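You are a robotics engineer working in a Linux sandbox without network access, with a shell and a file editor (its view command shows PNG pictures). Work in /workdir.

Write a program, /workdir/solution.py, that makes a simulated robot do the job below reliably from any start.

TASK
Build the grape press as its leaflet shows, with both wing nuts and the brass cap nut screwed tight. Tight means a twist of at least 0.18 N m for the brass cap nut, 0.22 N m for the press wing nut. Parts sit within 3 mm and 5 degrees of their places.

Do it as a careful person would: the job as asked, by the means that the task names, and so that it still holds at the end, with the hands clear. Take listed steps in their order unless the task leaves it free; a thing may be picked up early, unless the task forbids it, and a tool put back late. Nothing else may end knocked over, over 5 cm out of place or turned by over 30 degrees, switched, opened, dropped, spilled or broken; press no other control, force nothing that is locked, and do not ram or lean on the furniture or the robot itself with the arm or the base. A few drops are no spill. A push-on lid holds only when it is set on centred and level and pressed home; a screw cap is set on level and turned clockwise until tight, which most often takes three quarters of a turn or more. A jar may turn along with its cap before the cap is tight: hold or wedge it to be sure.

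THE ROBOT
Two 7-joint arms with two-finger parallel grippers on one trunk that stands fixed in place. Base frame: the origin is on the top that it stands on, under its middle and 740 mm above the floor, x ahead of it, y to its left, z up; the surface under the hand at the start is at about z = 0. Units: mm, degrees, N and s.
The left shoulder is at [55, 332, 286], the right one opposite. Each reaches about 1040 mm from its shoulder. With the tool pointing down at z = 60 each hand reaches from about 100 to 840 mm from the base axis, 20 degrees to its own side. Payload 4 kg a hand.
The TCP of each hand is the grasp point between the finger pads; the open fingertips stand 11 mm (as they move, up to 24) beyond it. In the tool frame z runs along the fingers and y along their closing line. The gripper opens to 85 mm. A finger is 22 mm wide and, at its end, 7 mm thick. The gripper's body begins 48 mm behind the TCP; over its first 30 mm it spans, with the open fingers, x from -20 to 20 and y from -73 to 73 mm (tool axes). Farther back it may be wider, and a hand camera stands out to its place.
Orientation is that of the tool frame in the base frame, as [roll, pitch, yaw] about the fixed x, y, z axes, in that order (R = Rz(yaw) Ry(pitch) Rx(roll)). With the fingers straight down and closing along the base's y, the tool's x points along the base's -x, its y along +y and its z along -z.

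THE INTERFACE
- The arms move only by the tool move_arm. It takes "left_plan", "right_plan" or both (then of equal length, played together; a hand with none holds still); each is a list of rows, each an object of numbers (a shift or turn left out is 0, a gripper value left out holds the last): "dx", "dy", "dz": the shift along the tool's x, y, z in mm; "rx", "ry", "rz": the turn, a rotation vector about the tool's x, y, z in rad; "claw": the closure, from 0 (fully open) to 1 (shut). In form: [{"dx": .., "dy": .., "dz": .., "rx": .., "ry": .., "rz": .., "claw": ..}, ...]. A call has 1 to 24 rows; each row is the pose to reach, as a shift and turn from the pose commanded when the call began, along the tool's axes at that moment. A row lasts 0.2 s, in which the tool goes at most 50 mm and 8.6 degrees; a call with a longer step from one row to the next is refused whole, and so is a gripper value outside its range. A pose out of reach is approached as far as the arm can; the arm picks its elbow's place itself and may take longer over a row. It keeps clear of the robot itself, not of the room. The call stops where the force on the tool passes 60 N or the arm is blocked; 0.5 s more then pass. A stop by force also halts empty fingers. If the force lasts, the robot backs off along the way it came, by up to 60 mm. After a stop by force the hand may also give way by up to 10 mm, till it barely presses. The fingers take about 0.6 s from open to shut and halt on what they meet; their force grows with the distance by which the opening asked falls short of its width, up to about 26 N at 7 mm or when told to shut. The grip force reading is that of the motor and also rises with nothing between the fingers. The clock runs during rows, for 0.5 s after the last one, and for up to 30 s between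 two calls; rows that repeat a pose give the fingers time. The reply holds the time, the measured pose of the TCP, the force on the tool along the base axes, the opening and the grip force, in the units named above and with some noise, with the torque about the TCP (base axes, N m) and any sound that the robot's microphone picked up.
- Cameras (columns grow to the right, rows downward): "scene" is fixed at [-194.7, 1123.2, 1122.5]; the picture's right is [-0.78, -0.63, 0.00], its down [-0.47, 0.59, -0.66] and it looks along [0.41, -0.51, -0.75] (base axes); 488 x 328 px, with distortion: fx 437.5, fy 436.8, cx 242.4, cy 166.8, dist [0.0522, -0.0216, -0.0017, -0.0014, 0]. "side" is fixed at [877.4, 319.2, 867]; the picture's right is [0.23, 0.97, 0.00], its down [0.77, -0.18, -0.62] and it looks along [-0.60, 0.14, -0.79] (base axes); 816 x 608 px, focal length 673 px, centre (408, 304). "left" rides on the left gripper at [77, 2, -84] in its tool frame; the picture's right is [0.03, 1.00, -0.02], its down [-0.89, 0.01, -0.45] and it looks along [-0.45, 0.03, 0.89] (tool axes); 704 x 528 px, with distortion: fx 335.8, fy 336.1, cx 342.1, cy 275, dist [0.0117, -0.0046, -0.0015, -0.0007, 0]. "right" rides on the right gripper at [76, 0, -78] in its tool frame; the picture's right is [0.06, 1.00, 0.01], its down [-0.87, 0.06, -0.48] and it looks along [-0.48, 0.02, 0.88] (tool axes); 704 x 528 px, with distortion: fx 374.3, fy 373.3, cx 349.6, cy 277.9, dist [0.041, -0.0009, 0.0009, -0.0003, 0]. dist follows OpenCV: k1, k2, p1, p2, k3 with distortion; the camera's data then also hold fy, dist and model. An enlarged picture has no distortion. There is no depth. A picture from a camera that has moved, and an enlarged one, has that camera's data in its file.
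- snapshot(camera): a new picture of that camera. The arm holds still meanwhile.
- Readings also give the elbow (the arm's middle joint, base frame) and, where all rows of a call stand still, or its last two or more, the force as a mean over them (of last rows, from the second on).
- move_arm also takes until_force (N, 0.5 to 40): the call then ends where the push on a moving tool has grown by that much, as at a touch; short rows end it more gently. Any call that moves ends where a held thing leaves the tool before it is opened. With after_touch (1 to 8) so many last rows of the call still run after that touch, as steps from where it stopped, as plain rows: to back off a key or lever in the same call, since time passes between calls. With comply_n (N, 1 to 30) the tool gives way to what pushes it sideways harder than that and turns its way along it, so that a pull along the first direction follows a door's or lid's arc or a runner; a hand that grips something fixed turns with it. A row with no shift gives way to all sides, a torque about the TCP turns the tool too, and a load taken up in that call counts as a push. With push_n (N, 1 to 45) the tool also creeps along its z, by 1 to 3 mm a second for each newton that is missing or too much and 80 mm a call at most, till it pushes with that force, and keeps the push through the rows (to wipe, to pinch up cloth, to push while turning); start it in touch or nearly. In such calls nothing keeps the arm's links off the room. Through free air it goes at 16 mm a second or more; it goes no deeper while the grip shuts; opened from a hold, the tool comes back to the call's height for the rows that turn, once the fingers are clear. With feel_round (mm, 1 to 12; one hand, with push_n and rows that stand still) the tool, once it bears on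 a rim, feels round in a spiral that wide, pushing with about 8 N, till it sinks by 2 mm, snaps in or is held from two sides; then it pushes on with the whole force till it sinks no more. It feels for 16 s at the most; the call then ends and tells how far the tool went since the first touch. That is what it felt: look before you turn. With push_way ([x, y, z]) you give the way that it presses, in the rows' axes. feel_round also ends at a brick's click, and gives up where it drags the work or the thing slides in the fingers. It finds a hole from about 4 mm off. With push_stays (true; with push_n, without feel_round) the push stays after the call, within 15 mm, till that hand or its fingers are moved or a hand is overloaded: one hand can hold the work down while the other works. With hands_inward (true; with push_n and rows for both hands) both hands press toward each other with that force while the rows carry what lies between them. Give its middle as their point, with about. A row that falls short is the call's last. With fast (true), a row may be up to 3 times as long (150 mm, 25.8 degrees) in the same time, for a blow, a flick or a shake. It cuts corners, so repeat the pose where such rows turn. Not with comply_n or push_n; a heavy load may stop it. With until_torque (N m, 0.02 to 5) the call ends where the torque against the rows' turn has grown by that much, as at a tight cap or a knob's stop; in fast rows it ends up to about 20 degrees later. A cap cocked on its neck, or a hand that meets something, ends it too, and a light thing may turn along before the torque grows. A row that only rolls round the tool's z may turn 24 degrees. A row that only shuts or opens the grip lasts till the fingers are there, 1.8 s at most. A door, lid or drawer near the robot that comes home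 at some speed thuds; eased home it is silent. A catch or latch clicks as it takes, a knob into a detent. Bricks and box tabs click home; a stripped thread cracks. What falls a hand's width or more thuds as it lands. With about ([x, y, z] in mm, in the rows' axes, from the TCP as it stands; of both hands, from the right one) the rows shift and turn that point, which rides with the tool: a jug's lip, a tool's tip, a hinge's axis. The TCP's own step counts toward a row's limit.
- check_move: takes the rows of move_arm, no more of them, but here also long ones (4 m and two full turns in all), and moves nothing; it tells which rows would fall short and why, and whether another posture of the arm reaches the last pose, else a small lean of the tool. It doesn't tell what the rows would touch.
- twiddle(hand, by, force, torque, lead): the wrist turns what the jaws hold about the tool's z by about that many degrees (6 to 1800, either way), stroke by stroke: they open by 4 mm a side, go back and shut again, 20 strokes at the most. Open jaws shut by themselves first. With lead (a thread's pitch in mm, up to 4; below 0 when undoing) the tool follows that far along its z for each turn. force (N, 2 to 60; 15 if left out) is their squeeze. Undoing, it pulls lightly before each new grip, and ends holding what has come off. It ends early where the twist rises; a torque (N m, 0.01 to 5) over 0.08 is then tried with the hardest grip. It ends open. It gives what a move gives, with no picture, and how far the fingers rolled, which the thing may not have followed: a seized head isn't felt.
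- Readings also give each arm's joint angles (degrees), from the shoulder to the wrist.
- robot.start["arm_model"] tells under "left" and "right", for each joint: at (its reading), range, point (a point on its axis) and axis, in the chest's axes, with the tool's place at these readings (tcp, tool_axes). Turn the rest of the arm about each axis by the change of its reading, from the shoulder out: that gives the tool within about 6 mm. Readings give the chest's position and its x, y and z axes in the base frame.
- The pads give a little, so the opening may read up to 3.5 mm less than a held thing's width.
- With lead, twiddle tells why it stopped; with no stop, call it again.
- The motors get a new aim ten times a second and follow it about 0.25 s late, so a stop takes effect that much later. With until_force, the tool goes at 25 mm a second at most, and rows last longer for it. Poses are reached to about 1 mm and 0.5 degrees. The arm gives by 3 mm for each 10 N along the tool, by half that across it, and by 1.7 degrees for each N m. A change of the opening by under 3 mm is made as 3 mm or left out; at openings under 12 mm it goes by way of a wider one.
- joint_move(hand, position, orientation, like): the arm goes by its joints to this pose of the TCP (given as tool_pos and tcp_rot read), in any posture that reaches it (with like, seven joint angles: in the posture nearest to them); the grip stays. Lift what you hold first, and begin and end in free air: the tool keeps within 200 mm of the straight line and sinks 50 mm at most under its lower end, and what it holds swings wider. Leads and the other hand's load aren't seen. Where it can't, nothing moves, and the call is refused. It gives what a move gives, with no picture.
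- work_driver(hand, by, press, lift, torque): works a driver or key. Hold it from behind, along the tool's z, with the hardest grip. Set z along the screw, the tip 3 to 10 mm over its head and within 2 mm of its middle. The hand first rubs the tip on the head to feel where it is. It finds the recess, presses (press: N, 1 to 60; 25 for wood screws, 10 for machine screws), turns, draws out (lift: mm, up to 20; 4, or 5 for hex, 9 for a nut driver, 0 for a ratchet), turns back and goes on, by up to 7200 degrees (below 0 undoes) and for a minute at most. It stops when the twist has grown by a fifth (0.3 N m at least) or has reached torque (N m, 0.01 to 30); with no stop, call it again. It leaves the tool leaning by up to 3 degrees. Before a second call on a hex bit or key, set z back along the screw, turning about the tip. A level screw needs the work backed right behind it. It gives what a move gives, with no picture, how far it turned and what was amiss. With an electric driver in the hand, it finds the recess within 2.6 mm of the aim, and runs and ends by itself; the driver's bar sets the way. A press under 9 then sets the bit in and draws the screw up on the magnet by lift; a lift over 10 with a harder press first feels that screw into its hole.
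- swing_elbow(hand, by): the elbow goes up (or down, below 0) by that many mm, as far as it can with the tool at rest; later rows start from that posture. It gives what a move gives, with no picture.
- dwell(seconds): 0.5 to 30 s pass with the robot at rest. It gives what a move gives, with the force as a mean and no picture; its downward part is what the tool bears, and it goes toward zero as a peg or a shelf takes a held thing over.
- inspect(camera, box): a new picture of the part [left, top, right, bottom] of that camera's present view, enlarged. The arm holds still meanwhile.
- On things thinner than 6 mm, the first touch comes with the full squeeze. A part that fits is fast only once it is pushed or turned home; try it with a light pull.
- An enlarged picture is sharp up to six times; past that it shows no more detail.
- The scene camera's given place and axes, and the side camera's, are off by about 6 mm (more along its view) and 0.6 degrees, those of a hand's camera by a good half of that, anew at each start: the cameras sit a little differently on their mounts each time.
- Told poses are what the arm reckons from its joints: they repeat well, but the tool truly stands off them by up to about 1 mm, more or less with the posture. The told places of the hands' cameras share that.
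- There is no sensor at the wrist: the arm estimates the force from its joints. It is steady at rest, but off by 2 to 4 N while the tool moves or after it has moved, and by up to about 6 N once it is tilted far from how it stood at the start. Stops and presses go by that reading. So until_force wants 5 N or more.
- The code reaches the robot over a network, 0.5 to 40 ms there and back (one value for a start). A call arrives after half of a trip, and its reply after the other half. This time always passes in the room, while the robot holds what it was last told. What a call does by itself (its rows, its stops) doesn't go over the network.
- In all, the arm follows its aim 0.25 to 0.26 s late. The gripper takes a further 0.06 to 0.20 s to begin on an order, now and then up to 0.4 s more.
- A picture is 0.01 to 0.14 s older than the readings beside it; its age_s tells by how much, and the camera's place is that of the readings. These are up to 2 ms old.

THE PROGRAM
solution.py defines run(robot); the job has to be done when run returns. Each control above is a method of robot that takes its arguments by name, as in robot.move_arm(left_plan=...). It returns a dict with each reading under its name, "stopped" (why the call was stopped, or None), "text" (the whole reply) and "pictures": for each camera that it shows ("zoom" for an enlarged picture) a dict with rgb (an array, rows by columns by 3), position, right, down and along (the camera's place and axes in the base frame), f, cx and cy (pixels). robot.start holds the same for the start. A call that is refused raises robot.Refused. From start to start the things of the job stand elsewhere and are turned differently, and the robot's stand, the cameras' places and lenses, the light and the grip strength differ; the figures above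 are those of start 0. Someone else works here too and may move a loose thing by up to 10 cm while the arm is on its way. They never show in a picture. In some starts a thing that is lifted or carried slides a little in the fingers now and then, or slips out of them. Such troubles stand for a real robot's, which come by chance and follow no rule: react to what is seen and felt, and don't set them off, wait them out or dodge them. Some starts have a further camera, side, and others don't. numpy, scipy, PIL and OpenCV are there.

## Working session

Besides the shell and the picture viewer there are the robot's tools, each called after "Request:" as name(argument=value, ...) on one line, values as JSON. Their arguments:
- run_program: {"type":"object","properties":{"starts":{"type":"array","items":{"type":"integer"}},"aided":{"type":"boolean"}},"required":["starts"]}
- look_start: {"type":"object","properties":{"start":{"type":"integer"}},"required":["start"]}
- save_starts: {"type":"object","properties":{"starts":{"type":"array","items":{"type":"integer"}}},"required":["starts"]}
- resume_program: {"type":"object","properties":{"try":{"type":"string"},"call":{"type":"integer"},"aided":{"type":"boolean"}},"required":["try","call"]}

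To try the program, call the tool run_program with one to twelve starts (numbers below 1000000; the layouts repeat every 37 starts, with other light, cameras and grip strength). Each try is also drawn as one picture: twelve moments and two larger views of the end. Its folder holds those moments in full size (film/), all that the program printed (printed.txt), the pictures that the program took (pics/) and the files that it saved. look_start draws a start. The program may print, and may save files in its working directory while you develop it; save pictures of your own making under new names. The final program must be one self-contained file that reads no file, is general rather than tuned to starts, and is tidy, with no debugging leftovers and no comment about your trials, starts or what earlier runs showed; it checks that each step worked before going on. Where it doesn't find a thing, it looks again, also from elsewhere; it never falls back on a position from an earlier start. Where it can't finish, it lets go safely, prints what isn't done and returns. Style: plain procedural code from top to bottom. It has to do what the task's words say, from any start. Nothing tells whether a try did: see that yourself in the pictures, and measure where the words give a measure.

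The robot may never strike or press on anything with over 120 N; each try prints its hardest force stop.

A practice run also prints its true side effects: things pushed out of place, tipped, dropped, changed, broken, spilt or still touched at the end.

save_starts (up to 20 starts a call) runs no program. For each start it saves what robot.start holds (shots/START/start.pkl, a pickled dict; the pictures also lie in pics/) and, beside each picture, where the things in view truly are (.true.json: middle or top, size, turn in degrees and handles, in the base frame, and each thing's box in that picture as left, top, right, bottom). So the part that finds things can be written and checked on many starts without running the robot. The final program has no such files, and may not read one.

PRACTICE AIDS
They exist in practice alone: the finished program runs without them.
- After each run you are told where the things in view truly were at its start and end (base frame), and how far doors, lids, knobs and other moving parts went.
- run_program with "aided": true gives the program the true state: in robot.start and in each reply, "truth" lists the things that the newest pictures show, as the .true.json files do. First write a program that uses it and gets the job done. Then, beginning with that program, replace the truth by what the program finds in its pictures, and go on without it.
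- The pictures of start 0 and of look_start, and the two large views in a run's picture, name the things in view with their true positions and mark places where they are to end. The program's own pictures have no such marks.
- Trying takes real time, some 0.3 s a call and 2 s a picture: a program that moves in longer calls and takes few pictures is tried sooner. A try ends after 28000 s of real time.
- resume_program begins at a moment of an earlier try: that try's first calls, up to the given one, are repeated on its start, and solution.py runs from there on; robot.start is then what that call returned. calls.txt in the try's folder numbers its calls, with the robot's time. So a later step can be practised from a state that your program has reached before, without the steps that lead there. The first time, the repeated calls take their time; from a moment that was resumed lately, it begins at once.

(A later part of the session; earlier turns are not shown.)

```bash
cd /workdir && cat src/a_geom.py src/b_shapes.py src/c_parts.py
```

```text
"""Builds the grape press: strainer, ten staves, hoop, crossbar, washers, wing nuts, handle, cap nut.

Things are found and measured by fitting edge models to the pictures of the hand cameras.
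Poses are 4 x 4 matrices in the base frame; lengths are in mm and angles in degrees.
"""
import contextlib
import functools
import itertools
from types import SimpleNamespace as Record

import cv2
import numpy as np
from numpy.linalg import inv, norm
from scipy import fft
from scipy.optimize import least_squares
from scipy.spatial import ConvexHull, KDTree
from scipy.spatial.transform import Rotation


# ---------------------------------------------------------------- poses

def shift(x=0.0, y=0.0, z=0.0):
    pose = np.eye(4)
    pose[:3, 3] = x, y, z
    return pose


def turn(x=0.0, y=0.0, z=0.0):
    """The turn by a rotation vector."""
    pose = np.eye(4)
    pose[:3, :3] = cv2.Rodrigues(np.radians(np.array([x, y, z], float)))[0]
    return pose


def apply(pose, points):
    return np.asarray(points, float) @ pose[:3, :3].T + pose[:3, 3]


def turn_of(pose):
    return Rotation.from_matrix(pose[:3, :3]).as_rotvec(degrees=True)


def yaw_of(pose):
    return np.degrees(np.arctan2(pose[1, 0], pose[0, 0]))


def lean_of(pose):
    return np.degrees(np.arccos(np.clip(pose[2, 2], -1, 1)))


def is_fallen(pose):
    return bool(lean_of(pose) > 20)


def is_near(a, b, distance, angle):
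    return norm((a - b)[:3, 3]) < distance and norm(turn_of(inv(a) @ b)) < angle


def wrap(angle, period=360):
    return (angle + period / 2) % period - period / 2


def swing(a, b):
    """The smallest turn that takes direction a to direction b, as a rotation vector."""
    axis = np.cross(a, b) + (1e-9, 0, 0)
    return axis / norm(axis) * np.degrees(np.arctan2(norm(axis), np.dot(a, b)))


def nudged(pose, step):
    """The pose, shifted and turned along its own axes."""
    return pose @ shift(*step[:3]) @ turn(*step[3:6])


def level_steps(pose, sizes):
    """Six steps along a pose's own axes, which shift and turn it by these sizes along the nearest level axes."""
    return np.diag(np.maximum(sizes, 1e-3)) @ np.kron(np.eye(2), turn(*swing(pose[2, :3], (0, 0, 1)))[:3, :3])


# ---------------------------------------------------------------- shapes

def block(corners, pose=np.eye(4)):
    """A convex solid: its face planes and its edges."""
    corners = apply(pose, corners)
    hull = ConvexHull(corners)
    edges = []
    for face, others in enumerate(hull.neighbors):
        for other in others[others > face]:
            if hull.equations[face, :3] @ hull.equations[other, :3] < 0.99:
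                edges.append(corners[np.intersect1d(hull.simplices[face], hull.simplices[other])])
    return Record(planes=np.unique(hull.equations.round(5), axis=0), edges=edges, profile=None)


def loft(*levels, pose=np.eye(4)):
    """A convex solid through the rectangles (x0, x1, y0, y1, z)."""
    return block([(x, y, z) for x0, x1, y0, y1, z in levels for x in (x0, x1) for y in (y0, y1)], pose)


def box(x0, x1, y0, y1, z0, z1, pose=np.eye(4)):
    return loft((x0, x1, y0, y1, z0), (x0, x1, y0, y1, z1), pose=pose)


def lathe(*profile, x=0.0, y=0.0, smooth=()):
    """An upright solid of revolution through the points (radius, z); the smooth ones show no edge."""
    return Record(profile=np.array(profile, float), centre=np.array([x, y, 0.0]), smooth=smooth)


def shape(solids, spacing):
    """Solids with points along their edges, and the edges' directions there."""
    points, ways = [], []
    for solid in solids:
        if solid.profile is None:
            for a, b in solid.edges:
                count = int(norm(b - a) / spacing + 0.5)
                points += [a + (b - a) * (i + 0.5) / count for i in range(count)]
                ways += [(b - a) / norm(b - a)] * count
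            continue
        for index, (radius, z) in enumerate(solid.profile):
            if radius > 0 and index not in solid.smooth:
                count = max(int(2 * np.pi * radius / spacing), min(int(5 * radius), 24))
                for a in np.linspace(0, 2 * np.pi, count, endpoint=False):
                    points.append(solid.centre + (radius * np.cos(a), radius * np.sin(a), z))
                    ways.append((-np.sin(a), np.cos(a), 0))
    points = np.array(points)
    return Record(solids=solids, spacing=spacing, points=points, ways=np.array(ways),
                  footprint=ConvexHull(points[:, :2]).equations,
                  bounds=box(*np.array([points.min(0) - 1, points.max(0) + 1]).T.ravel()))


def outline(form, eye):
    """The edge points of a shape and the points on the contours of its round solids, seen from eye."""
    points, ways = [form.points], [form.ways]
    for solid in form.solids:
        if solid.profile is None:
            continue
        x, y, z = eye - solid.centre
        for (r0, z0), (r1, z1) in zip(solid.profile, solid.profile[1:]):
            count = int(abs(z1 - z0) / form.spacing + 0.5)
            cosine = (r0 + (r1 - r0) * (z - z0) / (z1 - z0)) / (np.hypot(x, y) + 1e-9) if count else 1
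            if abs(cosine) < 1:
                for a in np.arctan2(y, x) + np.arccos(cosine) * np.array([-1, 1]):
                    low, high = (solid.centre + (r * np.cos(a), r * np.sin(a), h) for r, h in ((r0, z0), (r1, z1)))
                    points.append(low + np.outer((np.arange(count) + 0.5) / count, high - low))
                    ways.append(np.tile((high - low) / norm(high - low), (count, 1)))
    return np.vstack(points), np.vstack(ways)


def hides(solid, points, eye):
    """Which of the points lie behind the solid, seen from eye."""
    ray = eye - points
    length = norm(ray, axis=1, keepdims=True)
    ray = ray / length
    with np.errstate(all="ignore"):
        if solid.profile is None:
            rate = ray @ solid.planes[:, :3].T + 1e-12
            meet = -(points @ solid.planes[:, :3].T + solid.planes[:, 3] + 0.05) / rate
            enter = np.where(rate < 0, meet, 0).max(1)
            return enter < np.where(rate > 0, meet, length).min(1)
        x, y, z = (points - solid.centre).T[:, :, None]
        u, v, w = ray.T[:, :, None]
        (r0, z0), (dr, dz) = solid.profile[:-1].T, np.diff(solid.profile, axis=0).T
        dz = np.where(dz == 0, 1e-3, dz)
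        radius, growth = r0 + dr * (z - z0) / dz, dr * w / dz
        a, b, c = u * u + v * v - growth ** 2, x * u + y * v - radius * growth, x * x + y * y - radius ** 2
        hidden = np.zeros(len(points), bool)
        for sign in (-1, 1):
            meet = (-b + sign * np.sqrt(b * b - a * c)) / a
            share = (z + meet * w - z0) / dz
            hidden |= ((meet > 0.3) & (meet < length) & (share >= 0) & (share <= 1)).any(1)
        return hidden


def hidden_by(screens, points, eye):
    """Which of the points lie behind one of the screens, each a shape with its pose and size."""
    hidden = np.zeros(len(points), bool)
    for form, placing in screens:
        back = inv(placing)
        local, local_eye = apply(back, points), apply(back, eye)
        open_ = np.flatnonzero(~hidden & hides(form.bounds, local, local_eye))
        for solid in form.solids:
            if len(open_):
                behind = hides(solid, local[open_], local_eye)
                hidden[open_[behind]] = True
                open_ = open_[~behind]
    return hidden


# ---------------------------------------------------------------- the parts, at their nominal size

POST = 102
SLOT_RADIUS = 58.1
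FLOOR = 30
STUD_PITCH, SPINDLE_PITCH = 1.5, 1.0


def base_shape():
    solids = [lathe((0, 27), (87, 27), (87, 42), (84, 42), (84, FLOOR), (0, FLOOR))]
    outer_wall = (63.5, 67.5, -20.6, 20.6, FLOOR), (63.5, 67.5, -20.6, 20.6, 47), (65.5, 67.5, -20.6, 20.6, 50)
    inner_wall = (49.8, 52.7, -11, 11, FLOOR), (49.8, 52.7, -11, 11, 47), (49.8, 50.7, -11, 11, 50)
    divider = [(x, side * y, z) for x, y in ((54.7, 2.56), (64.7, 5.7)) for side in (-1, 1) for z in (FLOOR, 50)]
    for slot in range(10):
        at = turn(z=36 * slot)
        solids += [loft(*outer_wall, pose=at), loft(*inner_wall, pose=at), block(divider, at @ turn(z=18))]
    for side in (-1, 1):
        solids += [lathe((8, 42), (8, 158.8), (6.8, 160), (4.8, 160), (4.8, 193.3), (4, 195), (0, 195), x=side * POST),
                   box(side * 86, side * 115, -13.5, 13.5, 25, 42)]
    return shape(solids, 4)


def rack_shape():
    solids = [box(-60, 60, -105, 105, 0, 9.5)]
    for row in range(-2, 3):
        at = shift(y=42 * row)
        solids += [box(-55, 55, side * 6, side * 12.6, 9.5, 31.5, at) for side in (-1, 1)]
        solids += [box(x0, x1, -6, 6, 9.5, 31.5, at) for x0, x1 in ((-55, -48.8), (-17.3, 17.3), (48.8, 55))]
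    return shape(solids, 4)


def stave_solid(pose=np.eye(4)):
    end, body = (-11.5, 11.5, -2.5, 2.5), (-14, 14, -5, 5)
    return loft((*end, 0), (*body, 4.2), (*body, 95.8), (*end, 100), pose=pose)


def strainer_shape():
    profile = (45, 0), (47.1, 2), (47.1, 3), (46.1, 4), (6.9, 4), (6.9, 22.9), (5.8, 24), (0, 24)
    return shape([lathe(*profile, smooth=(0,))], 3)


def hoop_shape():
    return shape([lathe((69.5, 0), (68.2, 15), (53, 15), (53, 13), (65.2, 13), (68.5, 0)),
                  box(-12, 12, 58.3, 62.7, 15, 32.4), box(-12, 12, -62.7, -58.3, 15, 32.4)], 3)


def crossbar_shape():
    profile = (0, 0), (47, 0), (47, 4.5), (8, 14), (8, 41), (18, 41), (18, 65), (17, 66), (8, 66), (8, 78), (0, 78)
    return shape([lathe(*profile),
                  box(-118, 118, -13, 13, 44, 60),
                  loft((-4.5, 4.5, -4.5, 4.5, 78), (-4.5, 4.5, -4.5, 4.5, 89.3), (-2.6, 2.6, -2.6, 2.6, 92)),
                  lathe((2.8, 92), (2.8, 100), (2, 101), (0, 101)),
                  lathe((5.85, 60.1), (0, 60.1), x=POST), lathe((5.85, 60.1), (0, 60.1), x=-POST)], 3)


def handle_shape():
    solids = []
    for side in (-1, 1):
        solids += [box(side * 5.3, side * 44, -8.7, 8.7, 0, 14), box(-5.3, 5.3, side * 5.3, side * 8.7, 0, 14),
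                   lathe((11, 0), (11, 13), (10, 13.9), (0, 13.9), x=side * 50)]
    return shape(solids, 2)


def ring(radius, height):
    return lathe((5.4, 0), (radius, 0), (radius, height), (6.2, height), (5.4, height - 0.8), (5.4, 0), smooth=(5,))


def wing_nut_shape():
    wing = (8.5, 1.8), (18, 4.6), (24, 14), (22, 22.6), (15.2, 22.6), (8.5, 10.5)
    wings = [block([(side * x, y, z) for x, z in wing for y in (-1.9, 1.9)]) for side in (-1, 1)]
    return shape([ring(11, 11), *wings], 1.5)


def cap_nut_shape():
    profile = (0, 0.1), (3.9, 0), (13, 0), (13, 13), (10.4, 15.7), (5.9, 18.1), (1, 19), (0, 19)
    return shape([lathe(*profile, smooth=(4, 5))], 1.5)


RACK_SEATS = [shift(33 * side, 42 * row, 10) for row in range(-2, 3) for side in (-1, 1)]
SHAPES = {
    "base": base_shape(),
    "spout": shape([box(-14, 14, 86, 110, 24, 39)], 4),
    "rack": rack_shape(),
    "full rack": shape(rack_shape().solids + [stave_solid(seat) for seat in RACK_SEATS], 4),
    "stave": shape([stave_solid()], 2),
    "strainer": strainer_shape(),
    "hoop": hoop_shape(),
    "crossbar": crossbar_shape(),
    "washer": shape([ring(12.5, 8)], 1.5),
    "wing nut": wing_nut_shape(),
    "handle": handle_shape(),
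    "cap nut": cap_nut_shape(),
}


def grip(centre, width, room, yaws=(0, 180), roll=0):
    """A place to take a part: its width there, how far below it the fingertips may go, and the tool's turns."""
    turns = [turn(x=roll) @ turn(z=yaw) for yaw in yaws]
    return Record(centre=np.array(centre, float), width=width, room=room, turns=turns)


def kind(radius, period, cell, sure, grips=(), **facts):
    """What is known about a kind of part.

    period: the turn that leaves it unchanged        lookalike: the turn that leaves it almost unchanged
    cell: the grid to seek it on                     sure: the score of a true sighting
    lead: how far it slides to its seat              hover: how high over its seat it is looked at
    host: what shows where that seat is              reversible: whether it is the same upside down
    falls: its leans and rolls when fallen over      props: those when it is propped up on something
    push: the force that brings it home              rescues: further grips for when it has fallen over"""
    usual = dict(lookalike=0, lead=0, hover=85, push=12, host="base", reversible=False, falls=[], props=[], rescues=[])
    return Record(radius=radius, period=period, cell=cell, sure=sure, grips=grips, **usual | facts)


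def stave_grips(*heights):
    return [grip((0, 0, z), width, 14, yaws) for z in heights for width, yaws in ((10, (0, 180)), (28, (90, 270)))]


ANY_YAW = range(10, 360, 20)
PARTS = {
    "base": kind(115, 180, 3, 0.25, lookalike=36),
    "full rack": kind(120, 180, 2.5, 0.25),
    "crossbar": kind(118, 180, 3, 0.26, [grip((0, 0, 56), 36, 14)], lead=35,
                     falls=[(115.6, -3), (115.6, 3)], rescues=[grip((0, 0, 27.5), 16, 14, (90, 270))]),
    "hoop": kind(70, 180, 2, 0.45, [grip((0, side * 60.5, 26), 5, 9.5) for side in (-1, 1)], lead=13, lookalike=12),
    "strainer": kind(47, 0, 2, 0.45, [grip((0, 0, 15), 14, 9, ANY_YAW)], lead=20),
    "handle": kind(61, 180, 2, 0.3, [grip((0, 0, 9), 17.4, 6.5)], lead=23, push=20, host="crossbar", reversible=True,
                   falls=[(90, 0)],
                   rescues=[grip((x, 0, 9), 17.4, 6.5) for x in (-28, 28)] + [grip((0, 0, 7), 14, 0, roll=90)]),
    "wing nut": kind(24, 180, 1.2, 0.25, [grip((0, 0, 7), 22, 4.5), grip((0, 0, 15), 48, 12, (90, 270))], lead=11,
                     host="washer", falls=[(124, 0)], props=[(90, 0), (90, 20), (90, -20)]),
    "washer": kind(12.5, 0, 1.2, 0.4, [grip((0, 0, 6), 25, 4.2, ANY_YAW)], lead=19, reversible=True, falls=[(90, 0)]),
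    "cap nut": kind(13, 0, 1.2, 0.4, [grip((0, 0, 8), 26, 5.5, ANY_YAW)], lead=9, host="crossbar",
                    falls=[(90, 0), (180, 0)]),
    "stave": kind(14, 180, 1.2, 0.33, stave_grips(86), lead=21, hover=145, reversible=True, falls=[(90, 0), (90, 90)],
                  props=[(60, 0), (30, 0), (15, 0), (15, 90)], rescues=stave_grips(20, 35, 50, 65)),
}
```

```bash
cd /workdir && cat src/d_arms.py src/e_vision.py
```

```text
# ---------------------------------------------------------------- the arms

SIDE = {"left": 1, "right": -1}
OTHER = {"left": "right", "right": "left"}
SHOULDER = {hand: np.array([60, 330 * side, 285.7]) for hand, side in SIDE.items()}
UPPER_ARM, FOREARM, WRIST_TO_TCP = 420.8, 314.4, 309.5
DOWN = turn(x=180)
TRAVEL_HEIGHT = 360
MAST_BEARING = -97
WRIST_SOLIDS = [box(-40, 40, -40, 40, -350, -100), box(38, 103, -20, 20, -125, -76), box(-62, -34, -25, 25, -124, -84),
                box(0, 79, -47, 47, -170, -138)]
CAMERA_CORNER = (103, 0, -76)
COLUMNS = shape([lathe(*[(57, z) for z in range(0, 750, 15)], x=60, y=330 * side) for side in SIDE.values()]
                + [lathe(*[(60, z) for z in range(0, 101, 20)])]
                + [lathe((28, z), (28, z + 15), x=10 - z / 4) for z in range(100, 700, 30)], 12)


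def fingertip(width):
    """How far the fingertips stand beyond the TCP at an opening."""
    return np.sqrt(57 ** 2 - (width / 2 - 6) ** 2) - 33


@functools.cache
def fingers(width):
    """The shape of the palm and the fingers in the tool frame."""
    y, tip = width / 2, fingertip(width)
    solids = [box(-20, 20, -45, 45, -102, -48)]
    for side in (turn(), turn(z=180)):
        solids += [box(-11, 11, y, y + 7.5, tip - 38, tip, side), box(-8, 8, y + 7, y + 14.5, tip - 40, tip - 6, side),
                   loft((-14, 14, y + 1, y + 17, tip - 38), (-14, 14, y, y + 32, tip - 47), (-20, 20, y, 74, -62),
                        (-20, 20, y, 70, -98), pose=side)]
    return shape(solids, 20)


def opening(job, hand):
    return job.reading[hand + "_grip_width"]


def tool_pose(job, hand):
    pose = shift(*job.reading[hand + "_tool_pos"])
    pose[:3, :3] = Rotation.from_euler("xyz", job.reading[hand + "_tcp_rot"], degrees=True).as_matrix()
    return pose


def posture(hand, pose):
    """The elbow's bend, the forearm's roll, the wrist's bend and the hand's roll at a tool pose."""
    x, y, z = apply(pose, (0, 0, -WRIST_TO_TCP)) - SHOULDER[hand]
    cosine = (x * x + y * y + z * z - UPPER_ARM ** 2 - FOREARM ** 2) / (2 * UPPER_ARM * FOREARM)
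    elbow = np.arccos(np.clip(cosine, -1, 1))
    slope = np.arctan2(np.hypot(x, y), z) + np.arctan2(UPPER_ARM * np.sin(elbow), FOREARM + UPPER_ARM * np.cos(elbow))
    axes = turn(y=-np.degrees(slope)) @ turn(z=-np.degrees(np.arctan2(y, x))) @ pose
    forearm, wrist = np.arctan2(axes[1, 2], axes[0, 2]), np.arccos(axes[2, 2])
    return np.degrees([elbow, forearm, wrist, np.arctan2(-axes[2, 1], axes[2, 0])])


def leeway(hand, pose, most_roll=158):
    """The angle that is left to the nearest joint limit; it is negative out of reach."""
    elbow, forearm, wrist, roll = posture(hand, pose)
    return min(elbow - 14, 142 - elbow, 100 - abs(forearm), wrist - 14, 114 - wrist, most_roll - abs(roll))


def to_polar(hand, pose, roll=None):
    """A tool pose as bearing and distance from the shoulder, height, two leans and twist."""
    x, y = pose[:2, 3] - SHOULDER[hand][:2]
    bearing = np.degrees(np.arctan2(y, x))
    axes = turn(z=-bearing) @ pose
    lean = swing((0, 0, -1), axes[:3, 2])
    roll = posture(hand, pose)[3] if roll is None else roll
    return np.array([bearing, np.hypot(x, y), pose[2, 3], *lean[:2], wrap(yaw_of(turn(*-lean) @ axes) + roll) - roll])


def from_polar(hand, polar):
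    bearing, distance, height, lean_x, lean_y, twist = polar
    place = shift(*SHOULDER[hand][:2]) @ turn(z=bearing) @ shift(distance, 0, height)
    return place @ turn(lean_x, lean_y) @ turn(z=twist) @ DOWN


def is_overstretched(hand, pose):
    elbow, _, wrist, _ = posture(hand, pose)
    return elbow < 16 or wrist > 113


def raised(hand, polar, height):
    """The polar pose lifted to a height: upright at the top, within reach and clear of the robot."""
    if polar[2] > height - 5:
        return polar
    share = np.clip((height - 150) / (TRAVEL_HEIGHT - 150), 0, 1)
    x, y = from_polar(hand, polar)[:2, 3] - SHOULDER[hand][:2]
    if y * SIDE[hand] < -150:
        x += share * max(0, 175 - x)
    distance = np.hypot(x, y)
    polar = np.array([np.degrees(np.arctan2(y, x)), distance + share * max(0, 200 - distance), height,
                      *polar[3:5] * (1 - share), np.clip(polar[5], -155 - 25 * (1 - share), 155 + 25 * (1 - share))])
    while polar[1] > 400 and is_overstretched(hand, from_polar(hand, polar)):
        polar[1] -= 5
    return polar


def route(job, hand, goal):
    """The legs of the way to the goal, each a list of tool poses: up if need be, across, and down if need be."""
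    start = to_polar(hand, tool_pose(job, hand), job.reading[hand + "_joint angles"][6] * SIDE[hand])
    end = to_polar(hand, goal)
    heights = np.linspace(150, TRAVEL_HEIGHT, 5)
    up, down = ([polar] + [raised(hand, polar, height) for height in heights] for polar in (start, end))
    middle = (up[-1] + down[-1]) / 2
    arc = abs(up[-1][0] - down[-1][0])
    bulge = max(middle[1] * np.cos(np.radians(arc / 2)), min(7 * arc, 330)) - middle[1]
    across = [up[-1] + (down[-1] - up[-1]) * t + np.array([0, 4 * t * (1 - t) * bulge, 0, 0, 0, 0])
              for t in np.linspace(0, 1, 13)]
    for polar in across[1:-1]:
        polar[1] = min(polar[1], 200 + 17 * max(0, polar[0] * SIDE[hand] - MAST_BEARING))
    return [paced(curve(hand, leg)) for leg in (up, across, down[::-1]) if norm(leg[0] - leg[-1]) > 0]


def curve(hand, polars):
    pieces = [np.linspace(a, b, int(norm(a - b)) + 2) for a, b in zip(polars, polars[1:])]
    return [from_polar(hand, polar) for polar in np.vstack(pieces)]


def line(start, goal):
    step = inv(start) @ goal
    return [nudged(start, np.r_[step[:3, 3], turn_of(step)] * t) for t in np.linspace(0, 1, 200)]


def paced(path, stride=40):
    """A finely spaced path thinned out to one pose for each row."""
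    steps = [inv(a) @ b for a, b in zip(path, path[1:])]
    done = np.cumsum([0] + [max(norm(step[:3, 3]) / stride, norm(turn_of(step)) / 6.5) + 1e-6 for step in steps])
    marks = np.linspace(0, done[-1], int(done[-1]) + 2)[1:]
    return [path[round(index)] for index in np.interp(marks, done, range(len(path)))]


def rows_from(origin, poses):
    steps = [inv(origin) @ pose for pose in poses]
    rows = [np.r_[step[:3, 3], np.radians(turn_of(step))].round(5).tolist() for step in steps]
    return [dict(zip(("dx", "dy", "dz", "rx", "ry", "rz"), row)) for row in rows]


def send(job, hand, rows, **options):
    """Plays the rows and tells whether they ran to their end."""
    job.reading = job.robot.move_arm(**{hand + "_plan": rows}, **options)
    return not job.reading["stopped"]


def follow(job, hand, poses, **options):
    """Goes through the poses, one for each row, and tells whether nothing stopped the tool or kept it from the last."""
    if not is_near(tool_pose(job, hand), poses[0], 49, 8.5):
        poses = paced(line(tool_pose(job, hand), poses[0])) + poses[1:]
    origins = [tool_pose(job, hand), *poses]
    for first in range(0, len(poses), 24):
        if not send(job, hand, rows_from(origins[first], poses[first:first + 24]), **options):
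            return False
    return "out of reach" not in job.reading["text"] or is_near(tool_pose(job, hand), poses[-1], 2, 1.5)


def straighten(job, hand):
    """Brings the elbow back over the line from the shoulder to the wrist, once it has drifted far from there."""
    if abs(job.reading[hand + "_joint angles"][2]) < 65:
        return
    x, y, _ = apply(tool_pose(job, hand), (0, 0, -WRIST_TO_TCP)) - SHOULDER[hand]
    elbow, _, wrist, roll = posture(hand, tool_pose(job, hand)).tolist()
    with contextlib.suppress(job.robot.Refused):
        job.reading = job.robot.joint_move(
            hand=hand, position=job.reading[hand + "_tool_pos"], orientation=job.reading[hand + "_tcp_rot"],
            like=[-SIDE[hand] * float(np.degrees(np.arctan2(y, x))), 20, 0, elbow, 0, wrist, SIDE[hand] * roll])


def travel(job, hand, goal):
    """Goes up, across and down to the goal, and tells whether the tool got there."""
    for attempt in range(3):
        if attempt and "other arm" in job.reading["text"]:
            away = tool_pose(job, hand)[:2, 3] - SHOULDER[OTHER[hand]][:2]
            move(job, hand, shift(*40 * away / norm(away)) @ tool_pose(job, hand), 15, until_force=15)
        for leg in route(job, hand, goal):
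            if tool_pose(job, hand)[2, 3] > TRAVEL_HEIGHT - 40:
                straighten(job, hand)
            if not follow(job, hand, leg):
                break
        else:
            return True
        if job.reading["stopped"]:
            break
    return False


def move(job, hand, goal, stride=40, **options):
    return follow(job, hand, paced(line(tool_pose(job, hand), goal), stride), **options)


def set_opening(job, hand, width):
    send(job, hand, [{"claw": float(np.clip(1 - width / 85, 0, 1))}])


def park(job, hand):
    rest = from_polar(hand, (72 * SIDE[hand], 350, 400, 0, 0, 0))
    if norm((tool_pose(job, hand) - rest)[:3, 3]) > 30:
        travel(job, hand, rest)


def visit(job, hand, goal):
    """Takes one hand to the goal, with the other one out of its way."""
    park(job, OTHER[hand])
    job.hand = hand
    return travel(job, hand, goal)


# ---------------------------------------------------------------- pictures

def camera_pose(shot):
    pose = shift(*shot["position"])
    pose[:3, :3] = Rotation.from_matrix(np.transpose([shot["right"], shot["down"], shot["along"]])).as_matrix()
    return pose


def project(picture, points):
    local = apply(inv(picture.pose), points)
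    return picture.centre + picture.focal * local[..., :2] / np.maximum(local[..., 2:], 1)


def on_plane(picture, pixel, height):
    """The point of a level plane that a pixel shows."""
    ray = picture.pose[:3, :3] @ (*(pixel - picture.centre) / picture.focal, 1)
    return picture.pose[:3, 3] + ray * (height - picture.pose[2, 3]) / ray[2]


def inside(picture, pixels, margin):
    return ((pixels > margin) & (pixels < np.array(picture.image.shape[1::-1]) - 1 - margin)).all(-1)


def plan_view(picture, image, corner, cell, counts):
    """An image of the picture's size laid onto the level plane through corner, and where it covers it."""
    lens = np.array([[picture.focal, 0, picture.centre[0]], [0, picture.focal, picture.centre[1]], [0, 0, 1]])
    mapping = lens @ (inv(picture.pose) @ shift(*corner))[:3, [0, 1, 3]] @ np.diag([cell, cell, 1])
    flags = cv2.INTER_LINEAR | cv2.WARP_INVERSE_MAP
    covered = cv2.warpPerspective(np.ones(image.shape[:2], np.uint8), mapping, counts, flags=flags)
    return (cv2.warpPerspective(image, mapping, counts, flags=flags, borderMode=cv2.BORDER_REPLICATE),
            cv2.erode(covered, np.ones((3, 3))))


def edge_field(image):
    """For each pixel, the squared colour gradient as a complex number with twice the gradient's angle."""
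    gradient = cv2.Sobel(image, -1, 1, 0, scale=1 / 8) + 1j * cv2.Sobel(image, -1, 0, 1, scale=1 / 8)
    return np.einsum("ijk,ijk->ij", gradient, gradient)


def sized(job, pose):
    return pose @ np.diag([job.size, job.size, job.size, 1])


def middle_of(job, name, pose):
    return apply(sized(job, pose), SHAPES[name].points.mean(0))


def scan(job, picture, name, guess, reach, yaws, cell, count):
    """The poses at the height of the guess, and within reach of it, where the picture has most of a part's edges."""
    form, axes = SHAPES[name], shift(*-guess[:3, 3]) @ guess
    rest = sized(job, axes)
    points, ways = apply(rest, form.points), form.ways @ guess[:3, :3].T
    eyes = [apply(turn(z=angle), (170, 0, 500)) for angle in range(10, 360, 60)]
    weights = sum(~hidden_by([(form, rest)], points, eye) for eye in eyes) * (abs(ways[:, 2]) < 0.35)
    radius = norm(points[:, :2], axis=1).max() + 2 * cell
    side = fft.next_fast_len(int(2 * (reach + radius) / cell) + 1)
    corner = guess[:3, 3] - (side // 2 * cell, side // 2 * cell, 0)
    image = cv2.GaussianBlur(picture.image, (0, 0), 0.5 * cell * picture.focal / norm((picture.pose - guess)[:3, 3]))
    levels, left = [], weights.copy()
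    while len(levels) < 4 and left.sum() > 0.1 * weights.sum():
        near = abs(points[:, 2] - np.unique(points[:, 2].round())[:, None]) < 1.5 * cell
        chosen = near[np.argmax(near @ left)] & (left > 0)
        view, covered = plan_view(picture, image, corner + (0, 0, points[chosen, 2].mean()), cell, (side, side))
        field = edge_field(view)
        strength = abs(field)
        field *= covered / (strength + cv2.blur(strength, (7, 7)) + 1e-4)
        levels.append((chosen, fft.fft2(field)))
        left[chosen] = 0
    best, best_yaw = np.zeros((2, side, side), np.float32)
    for yaw in yaws:
        spin = np.exp(1j * np.radians(yaw))
        total = 0
        for chosen, spectrum in levels:
            places = points[chosen] @ (1, 1j, 0) * spin / cell
            template = np.zeros((side, side), np.complex64)
            np.add.at(template, (places.imag.round().astype(int), places.real.round().astype(int)),
                      -weights[chosen] * (ways[chosen] @ (1, 1j, 0) * spin) ** 2)
            total = total + spectrum * fft.fft2(template).conj()
        match = fft.ifft2(total).real
        best_yaw[match > best] = yaw
        best = np.maximum(best, match)
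    rows, columns = np.nonzero((best == cv2.dilate(best, np.ones((7, 7)))) & (best > 0))
    peaks = [peak for peak in zip(rows, columns) if abs(np.array(peak) - side // 2).max() * cell <= reach]
    return [shift(*corner + (column * cell, row * cell, 0)) @ turn(z=best_yaw[row, column]) @ axes
            for row, column in sorted(peaks, key=lambda peak: -best[peak])[:count]]


def slide_into_place(job, picture, name, poses, reach):
    """Shifts each pose, level and by up to reach, to where the picture has most of the part's edges."""
    form, eye = SHAPES[name], picture.pose[:3, 3]
    strength = picture.edges[..., 2]
    field = picture.edges[..., :2] / (strength + cv2.blur(strength, (9, 9)) + picture.grain)[..., None]
    field = np.complex64(cv2.GaussianBlur(field, (0, 0), 1.5)[::3, ::3] @ (1, 1j))
    cells = int(reach * picture.focal / eye[2] / 3) + 1
    windows = np.lib.stride_tricks.sliding_window_view(np.pad(field, 3 * cells), (2 * cells + 1,) * 2)
    for pose in poses:
        placing, middle = sized(job, pose), middle_of(job, name, pose)
        points, ways = outline(form, apply(inv(placing), eye))
        facing = np.flatnonzero(~hidden_by([(form, placing)], apply(placing, points), eye))[::2]
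        pixels, ahead = (project(picture, apply(placing, ends[facing])) for ends in (points, points + ways))
        tangents = (ahead - pixels) @ (1, -1j) + 1e-9
        columns, rows = np.clip(np.int32(pixels / 3 + 0.5) + 2 * cells, 0, np.array(windows.shape[1::-1]) - 1).T
        match = np.tensordot(np.complex64(-tangents ** 2 / abs(tangents)), windows[rows, columns], 1).real
        offset = 3 * (np.array(np.unravel_index(match.argmax(), match.shape))[::-1] - cells)
        found = on_plane(picture, project(picture, middle) + offset, middle[2])
        yield Record(pose=shift(*found - middle) @ pose, score=match.max() / np.sqrt(abs(tangents).sum()))


def edges_across(picture, pixels, normals, reach):
    """The places and the weights of the picture's edges along each normal."""
    steps = np.arange(-reach - 1, reach + 2)
    spots = pixels[:, None] + steps[:, None] * normals[:, None]
    tangents = normals[:, None, ::-1] * (-1, 1)
    samples = sum(cv2.remap(picture.edges, np.float32(spots + along * tangents), None, cv2.INTER_LINEAR)
                  for along in (-2, 0, 2)) / 3
    doubled = (normals @ (1, 1j))[:, None] ** 2
    across = np.maximum(samples[..., 0] * doubled.real + samples[..., 1] * doubled.imag, 0)
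    before, here, after = np.sqrt([across[:, :-2], across[:, 1:-1], across[:, 2:]])
    peak = (here > before) & (here >= after)
    return (steps[1:-1] + peak * 0.5 * (before - after) / np.minimum(before - 2 * here + after, -1e-9),
            peak * (across / (samples[..., 2] + picture.grain))[:, 1:-1] ** 2)


def edges_in_view(job, picture, name, pose, screens):
    """The points and the directions of a part's edges that a picture can show, and their share of all that face it."""
    form, placing, eye = SHAPES[name], sized(job, pose), picture.pose[:3, 3]
    points, ways = outline(form, apply(inv(placing), eye))
    places = apply(placing, points)
    facing = ~hidden_by([(form, placing)], places, eye)
    seen = facing & inside(picture, project(picture, places), 4)
    seen[seen] = ~hidden_by([picture.fingers, *screens], places[seen], eye)
    return Record(picture=picture, points=points[seen], ways=ways[seen], share=seen.sum() / max(facing.sum(), 1))


def edge_matches(job, view, pose, reach):
    """For each edge point: its normal, its length and how it moves with the pose, and the picture's edges near it."""
    pixels = project(view.picture, apply(sized(job, pose), view.points))
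    tangents = (project(view.picture, apply(sized(job, pose), view.points + view.ways / 10)) - pixels) * 10
    lengths = norm(tangents, axis=1) + 1e-12
    normals = tangents[:, ::-1] * (-1, 1) / lengths[:, None]
    moved = [project(view.picture, apply(sized(job, nudged(pose, step)), view.points)) for step in np.eye(6) / 100]
    slopes = ((moved - pixels) * normals).sum(2).T * 100
    return normals, lengths, slopes, *edges_across(view.picture, pixels, normals, reach)


def fit(job, pictures, name, guess, spread, slack, screens=()):
    """Fits a part's edges to the pictures': its pose, how well its edges match and what share of them is in view.

    spread: how far the pose may be from the guess along and about level axes; slack: how far the edges may be;
    screens: the bodies that may hide it."""
    stiffness = inv(level_steps(guess, spread).T @ level_steps(guess, spread))
    pixels_per_mm = pictures[0].focal / norm((pictures[0].pose - guess)[:3, 3])
    finest = max(1.0, 0.25 * min(len(pictures), 2) * pixels_per_mm)
    pose, moved = guess, np.zeros(6)
    for stage, blur in enumerate([*np.geomspace(max(slack * pixels_per_mm, finest), finest, 6), finest]):
        if stage in (0, 4):
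            views = [edges_in_view(job, picture, name, pose, screens) for picture in pictures]
            views = [view for view in views if len(view.points) >= 12]
            if not views:
                return Record(pose=guess, score=0.0, share=0.0)
        matches = [edge_matches(job, view, pose, int(3 * blur) + 1) for view in views]
        normals, lengths, slopes, offsets, weights = map(np.concatenate, zip(*matches))
        worth, step = np.minimum(lengths / pixels_per_mm, 1), np.zeros(6)
        for _ in range(5):
            pull = weights * np.exp(-0.5 * ((offsets - (slopes @ step)[:, None]) / blur) ** 2)
            trust = 0.3 * worth / (pull.sum(1) + 0.3) / blur ** 2
            step = np.linalg.solve(slopes.T @ (slopes * (trust * pull.sum(1))[:, None]) + stiffness,
                                   slopes.T @ (trust * (pull * offsets).sum(1)) - stiffness @ moved)
        pose, moved = nudged(pose, step), moved + step
    bearings = np.array([(np.cos(a), np.sin(a)) for a in np.arange(8) * np.pi / 8])
    owners = np.repeat(np.eye(len(views)), [len(view.points) for view in views], axis=1)
    votes = owners[:, None] * worth * (0.05 + (bearings @ normals.T) ** 4)
    return Record(pose=pose, score=(votes @ pull.max(1) / votes.sum(2)).min(1).mean(),
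                  share=sum(view.share for view in views) / len(pictures))


def best_of(sightings):
    return max(sightings, key=lambda sighting: sighting.score)


def fit_round(job, pictures, name, guess, spread, screens=()):
    """The best of the fits that begin all round a guess, as a single one may settle on the wrong edges."""
    steps = [side * step for step in level_steps(guess, spread) for side in (-1, 1) if norm(step) > 0.9]
    return best_of([fit(job, pictures, name, guess, spread, slack, screens) for slack in (0.8, 2)]
                   + [fit(job, pictures, name, nudged(guess, step), spread, 1, screens) for step in steps])


def locate(job, picture, name, guess, reach, turning, spread, count=3, screens=()):
    """Sightings of a part that is shifted and turned from the guess by up to so much, the best first."""
    part = PARTS[name]
    cell = part.cell if reach > 40 else part.cell / 2
    pitch = np.degrees(2.5 * cell / part.radius)
    steps = int(min(turning, part.period / 2) / pitch + 0.5)
    poses = scan(job, picture, name, guess, reach, np.arange(-steps, steps + 1) * pitch, cell, count)
    sightings = [fit(job, [picture], name, pose, spread, cell, screens) for pose in poses or [guess]]
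    sightings.sort(key=lambda sighting: -sighting.score)
    if part.lookalike and turning > part.lookalike and sightings[0].score > part.sure / 2:
        turned = [fit(job, [picture], name, sightings[0].pose @ turn(z=yaw), spread, cell, screens)
                  for yaw in range(0, part.period, part.lookalike)]
        sightings[0] = best_of(turned)
    return sightings


def take_picture(job, hand, frame):
    shot = job.robot.inspect(camera=hand, box=[int(edge) for edge in frame])["pictures"]["zoom"]
    image = cv2.GaussianBlur(np.log(np.float32(shot["rgb"]) + 20), (0, 0), 0.8)
    field = edge_field(image)
    tool = camera_pose(shot) @ inv(job.cameras[hand].told)
    return Record(tool=tool, pose=tool @ job.cameras[hand].mount, frame=frame, image=image,
                  focal=shot["f"], centre=np.array([shot["cx"], shot["cy"]]),
                  edges=np.dstack([field.real, field.imag, abs(field)]), grain=4 * np.median(abs(field)) + 2e-5,
                  fingers=(fingers(round(opening(job, hand))), tool))


def seen_at(job, hand, tool, points):
    """Where points show in a hand camera's whole view, as shares of its width and height."""
    camera = job.cameras[hand]
    return project(Record(pose=tool @ camera.mount, focal=camera.focal, centre=camera.centre), points) / camera.frame


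def look(job, hand, point, radius):
    """An enlarged picture of what lies within a radius of a point."""
    camera, tool = job.cameras[hand], tool_pose(job, hand)
    depth = apply(inv(tool @ camera.mount), point)[2]
    half = np.clip(camera.focal * radius / max(depth, 1) / camera.frame[1], 1 / 12, 1 / 2)
    middle = np.clip(seen_at(job, hand, tool, point), half, 1 - half)
    return take_picture(job, hand, np.r_[(middle - half) * camera.frame, (middle + half) * camera.frame])
```

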